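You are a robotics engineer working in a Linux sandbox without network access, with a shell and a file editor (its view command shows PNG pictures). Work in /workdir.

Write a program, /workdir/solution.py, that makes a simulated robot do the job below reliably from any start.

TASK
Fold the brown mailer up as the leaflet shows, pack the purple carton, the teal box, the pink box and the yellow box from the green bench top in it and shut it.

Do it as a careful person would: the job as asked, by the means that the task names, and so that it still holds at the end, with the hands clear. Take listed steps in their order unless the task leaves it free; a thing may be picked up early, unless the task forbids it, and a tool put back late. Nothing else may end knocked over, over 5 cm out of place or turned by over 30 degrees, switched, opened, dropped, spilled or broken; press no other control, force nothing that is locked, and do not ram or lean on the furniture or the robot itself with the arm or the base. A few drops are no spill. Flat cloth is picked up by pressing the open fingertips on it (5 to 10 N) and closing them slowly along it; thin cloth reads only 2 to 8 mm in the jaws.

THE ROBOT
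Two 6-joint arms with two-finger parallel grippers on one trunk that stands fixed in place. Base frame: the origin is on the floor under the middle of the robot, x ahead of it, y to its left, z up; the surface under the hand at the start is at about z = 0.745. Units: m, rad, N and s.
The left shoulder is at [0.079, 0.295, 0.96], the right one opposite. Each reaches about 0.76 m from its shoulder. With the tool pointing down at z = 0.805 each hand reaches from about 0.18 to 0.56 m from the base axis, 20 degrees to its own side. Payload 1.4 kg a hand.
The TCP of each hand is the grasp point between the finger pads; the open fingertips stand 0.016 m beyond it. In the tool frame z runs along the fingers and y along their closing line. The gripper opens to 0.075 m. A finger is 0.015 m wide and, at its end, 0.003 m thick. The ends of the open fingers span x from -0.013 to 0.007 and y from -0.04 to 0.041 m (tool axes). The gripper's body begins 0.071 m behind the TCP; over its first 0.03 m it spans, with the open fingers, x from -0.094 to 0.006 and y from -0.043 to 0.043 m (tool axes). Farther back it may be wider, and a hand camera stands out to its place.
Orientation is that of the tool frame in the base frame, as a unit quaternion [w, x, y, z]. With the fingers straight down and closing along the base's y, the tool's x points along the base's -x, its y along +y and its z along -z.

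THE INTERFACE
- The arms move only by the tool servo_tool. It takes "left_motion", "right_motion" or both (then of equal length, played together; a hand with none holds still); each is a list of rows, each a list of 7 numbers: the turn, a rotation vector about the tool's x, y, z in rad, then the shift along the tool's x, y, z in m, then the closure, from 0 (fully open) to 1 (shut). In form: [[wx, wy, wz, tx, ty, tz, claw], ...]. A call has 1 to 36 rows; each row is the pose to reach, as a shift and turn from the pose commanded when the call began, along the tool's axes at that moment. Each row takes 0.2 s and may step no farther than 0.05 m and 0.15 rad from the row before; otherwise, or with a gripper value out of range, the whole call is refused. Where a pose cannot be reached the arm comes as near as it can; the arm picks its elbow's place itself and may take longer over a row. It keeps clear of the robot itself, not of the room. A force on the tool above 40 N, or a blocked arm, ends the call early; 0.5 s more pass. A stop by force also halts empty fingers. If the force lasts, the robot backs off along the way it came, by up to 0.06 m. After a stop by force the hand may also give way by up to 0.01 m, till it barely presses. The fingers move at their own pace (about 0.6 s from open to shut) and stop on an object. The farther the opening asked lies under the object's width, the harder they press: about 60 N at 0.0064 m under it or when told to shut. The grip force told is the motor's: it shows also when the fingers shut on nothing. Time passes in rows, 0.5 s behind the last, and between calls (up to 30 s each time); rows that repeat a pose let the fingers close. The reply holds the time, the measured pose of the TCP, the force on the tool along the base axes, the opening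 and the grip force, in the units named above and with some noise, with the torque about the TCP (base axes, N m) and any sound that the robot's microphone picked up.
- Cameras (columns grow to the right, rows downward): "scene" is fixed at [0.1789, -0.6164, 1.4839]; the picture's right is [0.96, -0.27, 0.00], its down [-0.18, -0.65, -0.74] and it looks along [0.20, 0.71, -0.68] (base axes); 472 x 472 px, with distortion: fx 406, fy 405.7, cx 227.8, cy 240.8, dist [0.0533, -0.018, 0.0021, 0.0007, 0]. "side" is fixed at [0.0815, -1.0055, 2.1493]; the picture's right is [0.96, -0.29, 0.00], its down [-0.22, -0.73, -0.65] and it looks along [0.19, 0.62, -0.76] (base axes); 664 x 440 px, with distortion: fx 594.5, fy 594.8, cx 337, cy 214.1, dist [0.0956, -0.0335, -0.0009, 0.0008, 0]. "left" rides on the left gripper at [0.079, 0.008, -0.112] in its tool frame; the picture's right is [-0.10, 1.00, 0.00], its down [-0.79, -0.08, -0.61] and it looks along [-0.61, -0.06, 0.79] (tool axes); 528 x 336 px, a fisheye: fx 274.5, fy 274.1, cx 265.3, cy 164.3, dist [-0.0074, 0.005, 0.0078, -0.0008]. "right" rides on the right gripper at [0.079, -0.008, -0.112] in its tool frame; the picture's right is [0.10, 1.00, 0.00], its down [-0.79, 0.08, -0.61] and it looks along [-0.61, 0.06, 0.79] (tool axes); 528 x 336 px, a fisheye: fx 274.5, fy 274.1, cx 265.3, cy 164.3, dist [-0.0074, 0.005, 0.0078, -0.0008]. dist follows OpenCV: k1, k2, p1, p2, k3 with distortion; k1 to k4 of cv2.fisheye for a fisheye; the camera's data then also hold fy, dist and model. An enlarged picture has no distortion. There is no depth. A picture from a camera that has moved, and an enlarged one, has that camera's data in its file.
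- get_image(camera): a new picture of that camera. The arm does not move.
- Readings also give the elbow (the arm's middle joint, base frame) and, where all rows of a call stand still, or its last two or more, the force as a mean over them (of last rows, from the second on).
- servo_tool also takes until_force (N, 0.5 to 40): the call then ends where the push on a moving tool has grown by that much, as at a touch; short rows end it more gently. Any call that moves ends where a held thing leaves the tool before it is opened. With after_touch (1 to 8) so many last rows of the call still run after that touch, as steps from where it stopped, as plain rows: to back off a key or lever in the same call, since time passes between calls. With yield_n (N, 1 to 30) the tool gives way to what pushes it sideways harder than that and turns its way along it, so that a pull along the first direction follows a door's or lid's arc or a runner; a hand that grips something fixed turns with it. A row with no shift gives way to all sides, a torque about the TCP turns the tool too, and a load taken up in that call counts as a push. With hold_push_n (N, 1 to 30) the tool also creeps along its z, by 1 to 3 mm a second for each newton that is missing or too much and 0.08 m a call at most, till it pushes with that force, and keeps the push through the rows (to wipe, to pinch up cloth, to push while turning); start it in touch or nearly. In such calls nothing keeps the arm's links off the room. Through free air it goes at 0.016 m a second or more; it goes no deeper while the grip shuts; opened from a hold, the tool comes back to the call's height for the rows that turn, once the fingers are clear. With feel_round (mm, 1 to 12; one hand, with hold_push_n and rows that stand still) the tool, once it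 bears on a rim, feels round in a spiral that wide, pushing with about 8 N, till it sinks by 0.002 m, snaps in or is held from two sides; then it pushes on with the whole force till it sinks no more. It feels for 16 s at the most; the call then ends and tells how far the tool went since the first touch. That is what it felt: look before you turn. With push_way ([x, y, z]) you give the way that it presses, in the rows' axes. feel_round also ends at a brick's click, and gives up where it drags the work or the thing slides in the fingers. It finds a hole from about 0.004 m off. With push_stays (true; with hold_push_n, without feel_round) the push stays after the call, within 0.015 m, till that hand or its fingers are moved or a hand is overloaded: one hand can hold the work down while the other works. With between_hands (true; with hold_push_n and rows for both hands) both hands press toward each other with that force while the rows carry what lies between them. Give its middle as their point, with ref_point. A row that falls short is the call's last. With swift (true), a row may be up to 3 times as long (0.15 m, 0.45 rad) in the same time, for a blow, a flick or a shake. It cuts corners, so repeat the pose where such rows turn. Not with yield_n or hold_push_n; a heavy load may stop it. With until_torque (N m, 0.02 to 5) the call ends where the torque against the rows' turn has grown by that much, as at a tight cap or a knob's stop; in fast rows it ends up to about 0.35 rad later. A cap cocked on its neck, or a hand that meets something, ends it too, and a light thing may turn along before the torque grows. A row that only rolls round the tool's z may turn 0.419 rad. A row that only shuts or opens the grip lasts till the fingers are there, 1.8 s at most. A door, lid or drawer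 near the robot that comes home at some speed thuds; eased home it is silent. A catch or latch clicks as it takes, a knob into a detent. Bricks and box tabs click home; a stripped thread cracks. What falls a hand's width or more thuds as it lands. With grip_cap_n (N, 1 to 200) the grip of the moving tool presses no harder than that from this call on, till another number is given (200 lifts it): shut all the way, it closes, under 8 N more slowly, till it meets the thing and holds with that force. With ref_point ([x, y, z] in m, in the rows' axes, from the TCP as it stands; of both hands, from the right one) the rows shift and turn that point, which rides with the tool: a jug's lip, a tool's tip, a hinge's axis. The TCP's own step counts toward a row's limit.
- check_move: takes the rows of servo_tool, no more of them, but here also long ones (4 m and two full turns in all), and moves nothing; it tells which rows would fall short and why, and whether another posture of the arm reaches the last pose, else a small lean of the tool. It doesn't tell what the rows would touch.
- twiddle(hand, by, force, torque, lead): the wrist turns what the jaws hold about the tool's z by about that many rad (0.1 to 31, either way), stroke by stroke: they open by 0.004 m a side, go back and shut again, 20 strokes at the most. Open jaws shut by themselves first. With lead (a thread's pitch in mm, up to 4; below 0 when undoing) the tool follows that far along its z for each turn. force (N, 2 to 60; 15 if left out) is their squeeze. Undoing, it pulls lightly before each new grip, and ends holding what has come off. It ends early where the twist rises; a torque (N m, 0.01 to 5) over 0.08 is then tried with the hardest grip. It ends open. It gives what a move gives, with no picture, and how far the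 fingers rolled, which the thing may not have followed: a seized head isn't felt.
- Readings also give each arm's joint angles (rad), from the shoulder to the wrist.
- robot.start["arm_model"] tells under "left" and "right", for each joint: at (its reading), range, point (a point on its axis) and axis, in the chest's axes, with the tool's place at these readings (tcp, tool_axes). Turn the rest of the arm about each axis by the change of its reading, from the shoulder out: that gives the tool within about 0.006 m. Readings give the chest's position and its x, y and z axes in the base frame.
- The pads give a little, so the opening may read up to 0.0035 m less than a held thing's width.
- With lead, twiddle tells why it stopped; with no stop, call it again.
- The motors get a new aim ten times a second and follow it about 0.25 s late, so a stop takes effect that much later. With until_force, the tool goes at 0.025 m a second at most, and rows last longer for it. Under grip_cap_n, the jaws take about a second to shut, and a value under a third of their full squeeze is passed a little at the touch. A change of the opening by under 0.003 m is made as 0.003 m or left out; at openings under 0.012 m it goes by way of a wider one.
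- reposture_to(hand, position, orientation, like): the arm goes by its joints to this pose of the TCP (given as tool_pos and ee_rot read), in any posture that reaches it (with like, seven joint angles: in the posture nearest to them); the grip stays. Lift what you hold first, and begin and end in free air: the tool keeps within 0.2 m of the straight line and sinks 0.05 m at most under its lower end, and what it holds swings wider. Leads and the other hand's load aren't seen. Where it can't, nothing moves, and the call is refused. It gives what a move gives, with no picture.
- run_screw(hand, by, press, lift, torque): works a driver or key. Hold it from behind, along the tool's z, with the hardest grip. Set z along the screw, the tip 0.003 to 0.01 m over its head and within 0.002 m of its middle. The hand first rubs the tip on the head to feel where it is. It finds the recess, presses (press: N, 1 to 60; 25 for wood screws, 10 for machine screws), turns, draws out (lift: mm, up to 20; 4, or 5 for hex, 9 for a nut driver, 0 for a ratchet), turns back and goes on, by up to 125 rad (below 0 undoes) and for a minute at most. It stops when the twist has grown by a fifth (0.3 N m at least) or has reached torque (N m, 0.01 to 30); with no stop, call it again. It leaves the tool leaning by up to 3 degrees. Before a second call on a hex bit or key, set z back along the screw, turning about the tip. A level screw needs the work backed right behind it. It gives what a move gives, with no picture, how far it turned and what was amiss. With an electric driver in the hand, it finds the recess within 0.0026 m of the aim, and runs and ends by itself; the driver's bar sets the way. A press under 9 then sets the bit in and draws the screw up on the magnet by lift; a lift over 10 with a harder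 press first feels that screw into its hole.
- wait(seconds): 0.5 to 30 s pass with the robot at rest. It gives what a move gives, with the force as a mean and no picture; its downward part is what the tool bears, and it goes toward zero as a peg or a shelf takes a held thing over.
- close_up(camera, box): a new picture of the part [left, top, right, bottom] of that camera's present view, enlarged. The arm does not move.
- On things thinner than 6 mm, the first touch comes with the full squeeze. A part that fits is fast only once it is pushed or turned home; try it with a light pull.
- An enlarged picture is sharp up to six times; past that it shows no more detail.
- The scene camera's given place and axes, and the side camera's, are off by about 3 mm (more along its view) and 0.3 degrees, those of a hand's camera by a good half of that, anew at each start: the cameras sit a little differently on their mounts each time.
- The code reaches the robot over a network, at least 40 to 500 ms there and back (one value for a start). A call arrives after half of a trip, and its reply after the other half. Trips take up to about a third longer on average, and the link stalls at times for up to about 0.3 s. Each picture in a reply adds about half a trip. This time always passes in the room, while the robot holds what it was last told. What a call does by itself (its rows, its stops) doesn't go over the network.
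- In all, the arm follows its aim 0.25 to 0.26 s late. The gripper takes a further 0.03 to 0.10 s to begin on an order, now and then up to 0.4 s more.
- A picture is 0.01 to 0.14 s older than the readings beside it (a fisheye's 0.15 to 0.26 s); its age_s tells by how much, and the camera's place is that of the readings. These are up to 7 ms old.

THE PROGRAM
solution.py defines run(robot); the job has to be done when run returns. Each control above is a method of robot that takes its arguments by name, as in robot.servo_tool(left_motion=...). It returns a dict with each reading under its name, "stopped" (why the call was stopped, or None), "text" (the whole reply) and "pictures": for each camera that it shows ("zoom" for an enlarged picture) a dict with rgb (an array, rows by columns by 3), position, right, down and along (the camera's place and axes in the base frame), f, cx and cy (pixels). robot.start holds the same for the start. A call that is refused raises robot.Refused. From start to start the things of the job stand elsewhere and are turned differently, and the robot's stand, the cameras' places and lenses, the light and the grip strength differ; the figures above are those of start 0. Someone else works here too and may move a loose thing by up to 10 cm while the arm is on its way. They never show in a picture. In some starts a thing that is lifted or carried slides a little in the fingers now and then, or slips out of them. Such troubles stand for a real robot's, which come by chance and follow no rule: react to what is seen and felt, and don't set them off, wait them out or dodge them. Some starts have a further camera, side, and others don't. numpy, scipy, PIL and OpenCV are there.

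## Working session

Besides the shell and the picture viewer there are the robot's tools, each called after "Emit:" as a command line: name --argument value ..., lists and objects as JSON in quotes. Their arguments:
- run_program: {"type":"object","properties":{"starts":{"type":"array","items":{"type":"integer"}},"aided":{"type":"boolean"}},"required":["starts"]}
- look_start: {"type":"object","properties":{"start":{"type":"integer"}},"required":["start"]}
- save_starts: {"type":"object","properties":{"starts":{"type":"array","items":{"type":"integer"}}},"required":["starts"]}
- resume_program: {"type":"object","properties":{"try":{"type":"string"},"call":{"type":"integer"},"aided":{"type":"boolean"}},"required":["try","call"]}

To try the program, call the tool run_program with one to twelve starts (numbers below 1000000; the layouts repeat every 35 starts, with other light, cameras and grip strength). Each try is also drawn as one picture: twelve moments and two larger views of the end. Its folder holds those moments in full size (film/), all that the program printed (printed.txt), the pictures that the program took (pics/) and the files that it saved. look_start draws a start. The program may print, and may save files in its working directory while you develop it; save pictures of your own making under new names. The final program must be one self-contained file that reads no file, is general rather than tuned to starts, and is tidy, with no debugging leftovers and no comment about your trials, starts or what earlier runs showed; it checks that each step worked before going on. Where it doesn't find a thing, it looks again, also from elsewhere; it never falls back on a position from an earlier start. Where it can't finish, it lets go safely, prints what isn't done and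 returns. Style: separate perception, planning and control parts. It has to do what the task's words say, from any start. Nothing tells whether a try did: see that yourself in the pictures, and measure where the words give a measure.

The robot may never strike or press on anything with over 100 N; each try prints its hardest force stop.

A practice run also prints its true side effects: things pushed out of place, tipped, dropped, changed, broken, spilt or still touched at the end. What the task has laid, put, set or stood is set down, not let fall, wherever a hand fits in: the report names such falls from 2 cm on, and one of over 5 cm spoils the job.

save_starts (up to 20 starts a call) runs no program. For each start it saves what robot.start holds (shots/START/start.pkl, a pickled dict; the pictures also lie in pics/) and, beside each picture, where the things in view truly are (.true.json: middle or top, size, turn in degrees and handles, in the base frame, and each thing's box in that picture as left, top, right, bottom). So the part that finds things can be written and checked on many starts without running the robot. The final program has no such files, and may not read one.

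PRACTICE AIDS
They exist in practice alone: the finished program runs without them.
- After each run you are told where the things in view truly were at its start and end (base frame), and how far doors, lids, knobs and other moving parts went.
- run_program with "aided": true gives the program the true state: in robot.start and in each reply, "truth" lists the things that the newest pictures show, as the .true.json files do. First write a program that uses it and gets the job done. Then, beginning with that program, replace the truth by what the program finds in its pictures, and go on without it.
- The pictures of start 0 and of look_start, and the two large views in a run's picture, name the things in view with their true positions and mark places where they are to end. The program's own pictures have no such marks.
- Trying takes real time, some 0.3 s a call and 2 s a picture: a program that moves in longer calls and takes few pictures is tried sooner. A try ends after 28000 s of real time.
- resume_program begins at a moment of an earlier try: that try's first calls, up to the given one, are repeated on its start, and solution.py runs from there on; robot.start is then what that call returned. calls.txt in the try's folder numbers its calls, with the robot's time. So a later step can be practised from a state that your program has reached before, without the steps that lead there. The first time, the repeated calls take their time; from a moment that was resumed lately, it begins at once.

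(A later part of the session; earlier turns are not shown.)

```bash
cd /workdir; cat dev/rig.py dev/fast.py dev/shape.py
```

```text
from arm import *
KP=np.array([80,80,80,10,10,10.]);FLEX=np.array([1,1,1,7.5,7.5,7.5])*1e-3
class Abort(Exception): pass
class Wp:
    """fingertip pose, opening (mm), force (base axes) exerted at tool point `at` (mm from the tip centre), extra torque"""
    def __init__(s,T,w=None,F=(0,0,0),at=(0,0,0),M=(0,0,0)):
        s.T=T;s.w=w;F=np.asarray(F,float);s.wr=np.r_[F,np.cross(T[:3,:3]@(TIP+np.array(at)/1000),F)+M]
class Rig2(Rig):
    def __init__(s,robot,cal,state=None):
        super().__init__(robot,cal,state);s.wr={h:np.zeros(6) for h in H};s.bias={h:np.zeros(6) for h in H};s.W=None;s.truth=robot.start.get('truth')
        if state: s.wr,s.W,s.bias=state['wr'],state['W'],state['bias']
        s.t0=time.time()
    def save(s):
        s.states[s.n]=pickle.loads(pickle.dumps({k:getattr(s,k) for k in ('C','g','qd','way','n','wr','W','bias')}));pickle.dump(s.states,open('states.pkl','wb'))
    def track(s):
        if s.truth and any(x['name']=='brown mailer' for x in s.truth):
            c,y,_=mailer(s.truth);s.W=flat(c[0],c[1],np.radians(y))
    def ang(s): return {k.replace('right ','R').replace('left ','L').replace(' wall','').replace(' ','_'):v for k,v in angles(s.truth or []).items()}
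    def D(s,v): return s.W[:3,:3]@np.asarray(v,float)
    def ql(s,h):
        q=s.q(h);qc=s.kin[h].ik(s.C[h],q)[0];return q-FLEX*KP*(qc-q)
    def true(s,h,q=None): return true_pose(s.kin[h],s.cal[h],s.ql(h),0)
    def force(s,h):
        q=s.q(h);qc=s.kin[h].ik(s.C[h],q)[0];way=s.way[h];tau=KP*(qc-q-way*np.where(way>0,FRIC_P,FRIC_N));Jm=s.kin[h].jac(q)[1]
        w=1/(KP*FRIC_P);return np.linalg.lstsq(Jm[:3].T*w[:,None],tau*w,rcond=None)[0]
    def go(s,v=0.15,w=0.7,tag='',hold=0,quiet=False,df=6,fix=False,**kw):
        paths={h:kw.pop(h) for h in H if h in kw};paths={h:(p if isinstance(p,list) else [p]) for h,p in paths.items()}
        cur={h:(s.aim(h),s.wr[h],s.g[h]) for h in paths};R={h:[] for h in paths}
        for i in range(max(len(p) for p in paths.values())):
            nxt={}
            for h,p in paths.items():
                e=p[min(i,len(p)-1)];e=e if isinstance(e,Wp) else Wp(e);nxt[h]=(e.T,e.wr,cur[h][2] if e.w is None else G(e.w))
            k=1
            for h in paths:
                d=inv(cur[h][0])@nxt[h][0];k=max(k,int(np.ceil(max(np.linalg.norm(d[:3,3])/(v*.2),np.linalg.norm(rvec(d[:3,:3]))/(w*.2),np.linalg.norm((cur[h][1]-nxt[h][1])[:3])/df)-1e-6)))
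            for h in paths: R[h]+=[(interp(cur[h][0],nxt[h][0],j/k),cur[h][1]+(nxt[h][1]-cur[h][1])*j/k,nxt[h][2]) for j in range(1,k+1)]
            cur=nxt
        out={};QC={h:[] for h in R}
        for h in R:
            q=s.qd[h];way=s.way[h].copy();out[h]=[];ref=s.ql(h) if fix else q.copy()
            for T,wr,g in R[h]:
                qn,e=s.solve(h,T,q)
                if e>2e-3: s.say('!! reach',tag,h,round(e,4),np.round(qn,2));raise Abort
                d=qn-ref;mv=np.abs(d)>.002;way[mv]=np.sign(d[mv]);ref[mv]=qn[mv];q=qn
                qc=q+way*np.where(way>0,FRIC_P,FRIC_N)*(1+FLEX*KP)+s.kin[h].jac(q)[1].T@wr*(1/KP+FLEX)+s.bias[h]
                if (qc<s.kin[h].rng[:,0]).any() or (qc>s.kin[h].rng[:,1]).any(): s.say('!! limit',tag,h,np.round(qc,2));raise Abort
                out[h].append((s.kin[h].fk(qc),g,q,way.copy(),wr));QC[h].append(qc)
            out[h]+=[out[h][-1]]*hold
        cl=min(clearance(s.kin,{h:out[h][i][2] if h in mv else s.qd[h] for h in H},{h:.075*(1-(out[h][i][1] if h in mv else s.g[h])) for h in H}) for i in range(len(next(iter(out.values())))) for mv in ([list(out)]+[[h] for h in out] if len(out)>1 else [list(out)]))
        if cl<8: s.say('!! arms',tag,round(cl))
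        for h in out:
            bd=min(body_gap(s.kin[h],q,.075*(1-e[1])) for e,q in zip(out[h],QC[h]))
            far=max(np.linalg.norm((e[0]-s.kin[h].fk(e[2]))[:3,3]) for e in out[h])
            if far>.12: s.say('!! offset',tag,h,round(far*1000))
            if bd<0: s.say('!! body',tag,h,round(bd))
        o2={h:[] for h in out};cur=dict(s.C)
        for i in range(len(next(iter(out.values())))):
            Dl=[inv(cur[h])@out[h][i][0] for h in out];k=int(max(max(np.linalg.norm(d[:3,3])/.049,np.linalg.norm(rvec(d[:3,:3]))/.148) for d in Dl))+1
            for h in out: o2[h]+=[(interp(cur[h],out[h][i][0],j/k),*out[h][i][1:]) for j in range(1,k+1)];cur[h]=out[h][i][0]
        n=len(next(iter(o2.values())))
        for a in range(0,n,36):
            args={}
            for h in o2:
                Ci=inv(s.C[h]);args[h+'_motion']=[[*rvec((Ci@e[0])[:3,:3]).tolist(),*(Ci@e[0])[:3,3].tolist(),float(e[1])] for e in o2[h][a:a+36]]
            r=s.r.servo_tool(**args,**kw);s.last=r;s.n+=1;s.truth=r.get('truth')
            for h in o2: s.C[h],s.g[h],s.qd[h],s.way[h],s.wr[h]=o2[h][min(a+36,n)-1]
            if r['stopped'] or 'out of reach' in r['text']:
                for h in (H if r['stopped'] else o2): s.C[h]=s.M(h);s.qd[h]=s.q(h);s.wr[h]=np.zeros(6)
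                s.log(tag,list(o2));s.say(r['stopped'])
                if 'until_force' not in kw and 'left the tool' not in (r['stopped'] or ''): raise Abort
                return r
        s.save()
        if not quiet: s.log(tag,list(o2))
        return r
    def log(s,tag,hs=H):
        r=s.last;Wi=inv(s.W);s.save();f=lambda v,d=0:'('+' '.join(f'{x:.{d}f}' for x in v)+')';L=[]
        for h in hs:
            T=Wi@s.tip(h);A=Wi@s.aim(h)
            L.append(f"{h[0]}{f(T[:3,3]*1000)} e{f((T-A)[:3,3]*1000)} r{f(np.degrees(rvec(T[:3,:3]@A[:3,:3].T)))} F{f(Wi[:3,:3]@s.force(h),1)} R{f(Wi[:3,:3]@r[h+'_wrist_force'])} w{r[h+'_grip_width']*1000:.1f}")
        b=brief(r['truth']) if r.get('truth') else '';same=b==getattr(s,'lastb',None);s.lastb=b
        s.say(f"#{s.n} {tag}",*L,'' if same else '| '+b,*[l for l in r['text'].split('\n') if not l.startswith(('t:','left_','right_','left joints','right joints','chest','stops so far')) and l not in (r['stopped'] or '')])
    def see(s,P=(0,0,20),rad=200,c='scene'):
        cam=s.zoom(c,tf(s.W,np.array(P)/1000),rad/1000);s.save();return cam
    def F(s,p,z,x,w,toward,**k):
        """waypoint that puts the pad of the finger lying on the side `toward` at p"""
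        T=s.P(p,z,x);sg=np.sign(T[:3,1]@s.D(toward));F=s.D(k.pop('F',(0,0,0)))
        return Wp(off(T,y=-sg*w/2),k.pop('grip',w),F=F,at=(0,sg*w/2,0),**k)
    def T(s,p,z=(0,0,-1),x=(0,-1,0),w=None,F=(0,0,0)): return Wp(s.P(p,z,x),w,F=s.D(F))
def start(robot,n,resume=None):
    b=Rig2(robot,pickle.load(open(f'/workdir/dev/c{n}.pkl','rb')),load_state(*resume) if resume else None);b.cams=start_cams(n)
    if b.W is None:
        t=json.load(open(f'/workdir/shots/{n}/pics/000_scene.true.json'))['things'];c,y,_=mailer(t);b.W=flat(c[0],c[1],np.radians(y))
    return b
def guarded(f):
    def run(robot):
        try: f(robot)
        except Abort: pass
    return run
def lean(a,d): 
    """tool z that points down and by a degrees toward the horizontal direction d"""
    return np.array([d[0]*sd(a),d[1]*sd(a),-cd(a)])
HS=np.array([[-3,0,5,9],[-15,0,-30,16],[-85,0,-65,16],[-85,35,-78,14],[-85,-35,-78,14],[-20,35,-82,14],[-20,-35,-82,14],[88,0,-110,16],[35,0,-118,8],[-45,0,-125,32]])/1000
def hull(k,q,w):
    T,P,A=k.chain(q);t=np.linspace(0,1,6)[:,None];c=np.vstack([HS[:2,:3]+[0,w/2,0],HS[:2,:3]-[0,w/2,0],HS[2:,:3]])
    return np.vstack([P[i]+(P[i+1]-P[i])*t for i in (2,3,4)]+[tf(T,c)]),np.r_[np.repeat([.044,.052,.04],6),HS[:2,3],HS[:,3]]
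def clearance(kin,q,w):
    (a,r),(b,_)=[hull(kin[h],q[h],w[h]) for h in H];return (np.linalg.norm(a[:,None]-b[None],axis=2)-r[:,None]-r[None]).min()*1000
def body_gap(k,q,w):
    p,r=hull(k,q,w);e=np.maximum(p[:,[0,2]]-[.175,.885],0);d=(np.linalg.norm(e,axis=1)-r).min()
    return 1000*min(d,(np.linalg.norm(p[18:]-k.P[1],axis=1)-r[18:]-.075).min())
from shape import *
RNG=KIN['right'].rng
def ik_all(h,R,p):
    """R (n,3,3), p (n,3) fingertip poses -> q (n,6), ok, wrist point, j4 point, elbow"""
    sg=1 if h=='right' else -1
    Pw=p+R@(np.array([-.044,0,-.1663])-TIP);d=Pw-[.06,-.3*sg,.96];phi=np.arctan2(d[:,1],d[:,0])
    er=np.c_[np.cos(phi),np.sin(phi),0*phi];el=np.c_[-np.sin(phi),np.cos(phi),0*phi];z=R[:,:,2]
    y5=np.arcsin(np.clip((z*el).sum(1),-1,1));pit=np.arctan2(-z[:,2],(z*er).sum(1));pit=np.where(pit<-1.6,pit+2*np.pi,pit)
    r=np.hypot(d[:,0],d[:,1])-.02-.074*np.cos(pit);hh=d[:,2]+.074*np.sin(pit)
    a,b,be=.264,np.hypot(.245,.06),np.arctan2(.06,.245);D=np.hypot(r,hh);c=(D*D-a*a-b*b)/(2*a*b);ok=np.abs(c)<1
    g=np.arccos(np.clip(c,-1,1));q2=np.arctan2(r,hh)-np.arctan2(b*np.sin(g),a+b*np.cos(g));q3=g+be;q4=pit-q2-q3+np.pi/2
    x0=-np.sin(pit)[:,None]*er-np.cos(pit)[:,None]*[0,0,1];y0=np.cross(z,x0);r6=np.arctan2((R[:,:,0]*y0).sum(1),(R[:,:,0]*x0).sum(1))
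    q=np.c_[sg*phi,q2,q3,q4,np.pi/2-sg*y5,sg*r6];S=np.array([.06,-.3*sg,.96])
    return q,ok,Pw,S+er*(.02+r)[:,None]+hh[:,None]*[0,0,1],S+er*(.02+a*np.sin(q2))[:,None]+(a*np.cos(q2))[:,None]*[0,0,1]
def margin(q,ok): return np.where(ok,np.minimum((q-RNG[:,0]-[0,0,.45,0,0,0]).min(1),(RNG[:,1]-q).min(1)),-1)
def hand_pts(w):
    P=[]
    for d in (14,22,32,45,58,72,87):
        t=np.interp(d,[0,28,70,87],[2.5,7,25,25]);fl=np.interp(d,[0,8,87],[6,8,88])
        for x in np.linspace(7,-fl,int(fl/20)+2):
            for s in(1,-1): P.append([x,s*(w/2+t),-d,0])
    for d in(87,117):
        for x in(8,-26,-60,-95):
            for y in(-50,-17,17,50): P.append([x,y,-d,0])
    P+=[[90,0,-128,20],[70,0,-128,16],[40,0,-128,9],[-44,0,-130,36],[-44,0,-160,36],[-44,0,-182,42]]
    return np.array(P)
RECT={n:(np.min(v[1],0),np.max(v[1],0)) for n,v in PANELS.items()}
def score(h,W,Rm,p,ang,w=0,skip=(),other=None,trunk=.17):
    """Rm (n,3,3) tool axes in the mailer frame, p tip (mm) -> joint margin, table gap, panel gap, trunk gap, other-arm gap"""
    p=np.broadcast_to(np.asarray(p,float),(len(Rm),3));R=W[:3,:3]@Rm;q,ok,Pw,P4,P3=ik_all(h,R,tf(W,p/1000));m=margin(q,ok)
    hp=hand_pts(w);X=p[:,None]+np.einsum('nij,kj->nki',Rm,hp[:,:3]);Wi=inv(W)
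    L=np.stack([tf(Wi,x)*1000 for x in(Pw,P4,(P4*3+P3)/4,(P4+P3)/2,P3)],1);X=np.concatenate([X,L],1);rad=np.r_[hp[:,3],42,45,40,40,45]
    far=np.r_[hp[:,2]<-40,[True]*5];tab=(X[:,:,2]-rad)[:,far].min(1);tab=np.minimum(tab,(X[:,:,2]-rad).min(1)+8)
    F=panel_frames(ang);gap=np.full(len(R),999.)
    for n,(lo,hi) in RECT.items():
        if n in skip or abs(F[n][2,2]-1)<1e-6 and F[n][2,3]<.003: continue
        Y=tf(inv(F[n]),X/1000)*1000;e=np.maximum(np.maximum(lo-Y[...,:2],Y[...,:2]-hi),0)
        if n[:4]=='wing': e[...,0]=np.maximum(e[...,0],((np.abs(Y[...,0])-107)-(Y[...,1]-135))*.7)
        gap=np.minimum(gap,(np.sqrt((e*e).sum(2)+Y[...,2]**2)-rad-1.4+np.r_[np.clip(45+hp[:,2],0,99)*.4,[0]*5]).min(1))
    B=tf(W,X/1000);e=np.maximum(B[...,[0,2]]-[trunk,.885],0);tr=(np.linalg.norm(e,axis=2)*1000-rad).min(1)
    og=np.full(len(R),999.)
    if other is not None:
        o,r=other;og=(np.linalg.norm(X[:,:,None]-o[None,None],axis=3)-rad[None,:,None]-r[None,None]).min((1,2))-20
    return m,tab,gap,tr,og,q,X,rad
def ori(lean_,az,roll):
    """tool leaning by lean_ with its body toward azimuth az (mailer frame); roll 0 = flat side up/inward"""
    lean_,az,roll=np.broadcast_arrays(*[np.radians(np.asarray(v,float)) for v in(lean_,az,roll)])
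    u=np.stack([np.cos(az),np.sin(az),0*az],-1);z=-u*np.sin(lean_)[...,None]-np.cos(lean_)[...,None]*[0,0,1]
    x0=-u*np.cos(lean_)[...,None]+np.sin(lean_)[...,None]*[0,0,1];x=x0*np.cos(roll)[...,None]+np.cross(z,x0)*np.sin(roll)[...,None]
    return np.stack([x,np.cross(z,x),z],-1)
def on(panel,ang,x,y,out=0):
    """point (mm, mailer frame) on a panel, `out` beyond its outer (under) face"""
    return tf(panel_frames(ang)[panel],np.array([x,y,-1.4-out])/1000)*1000
def best(h,W,p,ang,leans=range(0,90,5),azs=range(-180,180,15),rolls=range(-180,180,30),n=3,side=None,**k):
    g=np.array(np.meshgrid(leans,azs,rolls)).reshape(3,-1).T;Rm=ori(*g.T)
    q,ok,*_=ik_all(h,W[:3,:3]@Rm,np.tile(tf(W,np.array(p)/1000),(len(g),1)));keep=margin(q,ok)>.05
    if side is not None: keep&=Rm[:,:,2]@side<0
    g,Rm=g[keep],Rm[keep]
    if not len(g): return []
    m,tab,gap,tr,og,q,_,_=score(h,W,Rm,p,ang,**k);s=np.min([m*80,tab,gap+8,tr+5,og],0);i=np.argsort(-s)[:n]
    return [(tuple(int(v) for v in g[j]),round(m[j],2),int(tab[j]),int(gap[j]),int(tr[j]),int(og[j])) for j in i]
if __name__=='__main__':
    for h in H:
        q=np.array([.3,.7,1.3,.6,1.2,.5]);T=KIN[h].fk(q)@pose(p=TIP);print(ik_all(h,T[None,:3,:3],T[None,:3,3])[0])
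from rig import *
def _grid(poly,step=3):
    poly=np.array(poly,np.float32);lo,hi=poly.min(0),poly.max(0)
    P=[(x,y) for x in np.arange(lo[0]+1,hi[0],step*2) for y in np.arange(lo[1]+1,hi[1],step*2) if cv2.pointPolygonTest(poly,(float(x),float(y)),False)>0]
    for a,b in zip(poly,np.roll(poly,-1,0)):
        k=int(np.linalg.norm(b-a)/step)+1;P+=[a+(b-a)*i/k for i in range(k)]
    return np.c_[np.array(P),np.zeros(len(P))]
GRID={n:_grid(v[1]) for n,v in PANELS.items()}
def hand_sdf(p,w):
    """p in the tip frame (mm); distances to fingers, body, camera"""
    x,y,d=p[:,0],np.abs(p[:,1])-w/2,-p[:,2]
    t=np.interp(d,[0,28,70,87],[2.5,7,25,25]);fl=np.interp(d,[0,8,87],[6,8,88])
    fing=np.max([-d,d-87,x-7,(-x-fl)*.73,-y,(y-t)*.95],0)
    body=np.max([87-d,d-117,x-8,-x-95,np.abs(p[:,1])-50],0)
    mot=np.max([110-d,d-200,np.hypot(x+44,p[:,1])-36],0)
    stick=np.sqrt((x-np.clip(x,0,90))**2+p[:,1]**2+(d-128)**2)-np.interp(x,[55,75],[8,20])
    return fing,np.minimum(np.minimum(body,mot),stick)
CORN=np.array([[x,y,-d] for x in(8,-95) for y in(-50,50) for d in(87,117)]+[[90+a,c,-128+e] for a,c,e in 20*np.r_[np.eye(3),-np.eye(3)]])
def gaps(T,w,ang):
    """T tip pose in the mailer frame (m) -> {panel: (finger gap, body gap)}, lowest point of body"""
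    F=panel_frames(ang);Ti=inv(T);out={}
    for n,P in GRID.items():
        f,b=hand_sdf(tf(Ti@F[n],P/1000)*1000,w);out[n]=(f.min()-1.4,b.min()-1.4)
    low=tf(T,np.vstack([CORN,[[-88,s*(w/2+25),-87] for s in(1,-1)]])/1000)[:,2].min()*1000
    return out,low
def grasp(panel,ang,p,d,side,tilt=0):
    """tip pose (mailer frame) on a panel: point p, pointing along d (blank axes), tool y along side*normal"""
    z=unit([*d,0]);y=np.array([0,0,side*1.]);return panel_frames(ang)[panel]@pose(np.c_[np.cross(y,z),y,z],[p[0]/1000,p[1]/1000,0])
MODEL=pickle.load(open('/workdir/shots/0/start.pkl','rb'))['arm_model'];KIN={h:Kin(MODEL[h]) for h in H}
def reach(h,Ts,w=10,q=None):
    """joint margin, trunk gap, lowest link, joint path"""
    k=KIN[h];qs=[];m=9;bd=999;lo=999
    for i,T in enumerate(Ts):
        T=T@pose(p=-TIP)
        if q is None:
            best=None
            for s6 in(0,1.4,-1.4):
                qq,e=k.ik(T,QMID+[0,0,0,0,0,s6],50)
                if e<1e-3: best=qq;break
            if best is None: return -1,0,0,[]
            q=best
        q,e=k.ik(T,q,30)
        if e>1e-3: return -1+i/len(Ts)*.9,0,0,qs
        qs.append(q);m=min(m,(q-k.rng[:,0]-[0,0,.45,0,0,0]).min(),(k.rng[:,1]-q).min());bd=min(bd,body_gap(k,q,w/1000));p,r=hull(k,q,0);lo=min(lo,(p[:18,2]-r[:18]+.01).min()*1000-745)
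    return m,bd,lo,qs
```

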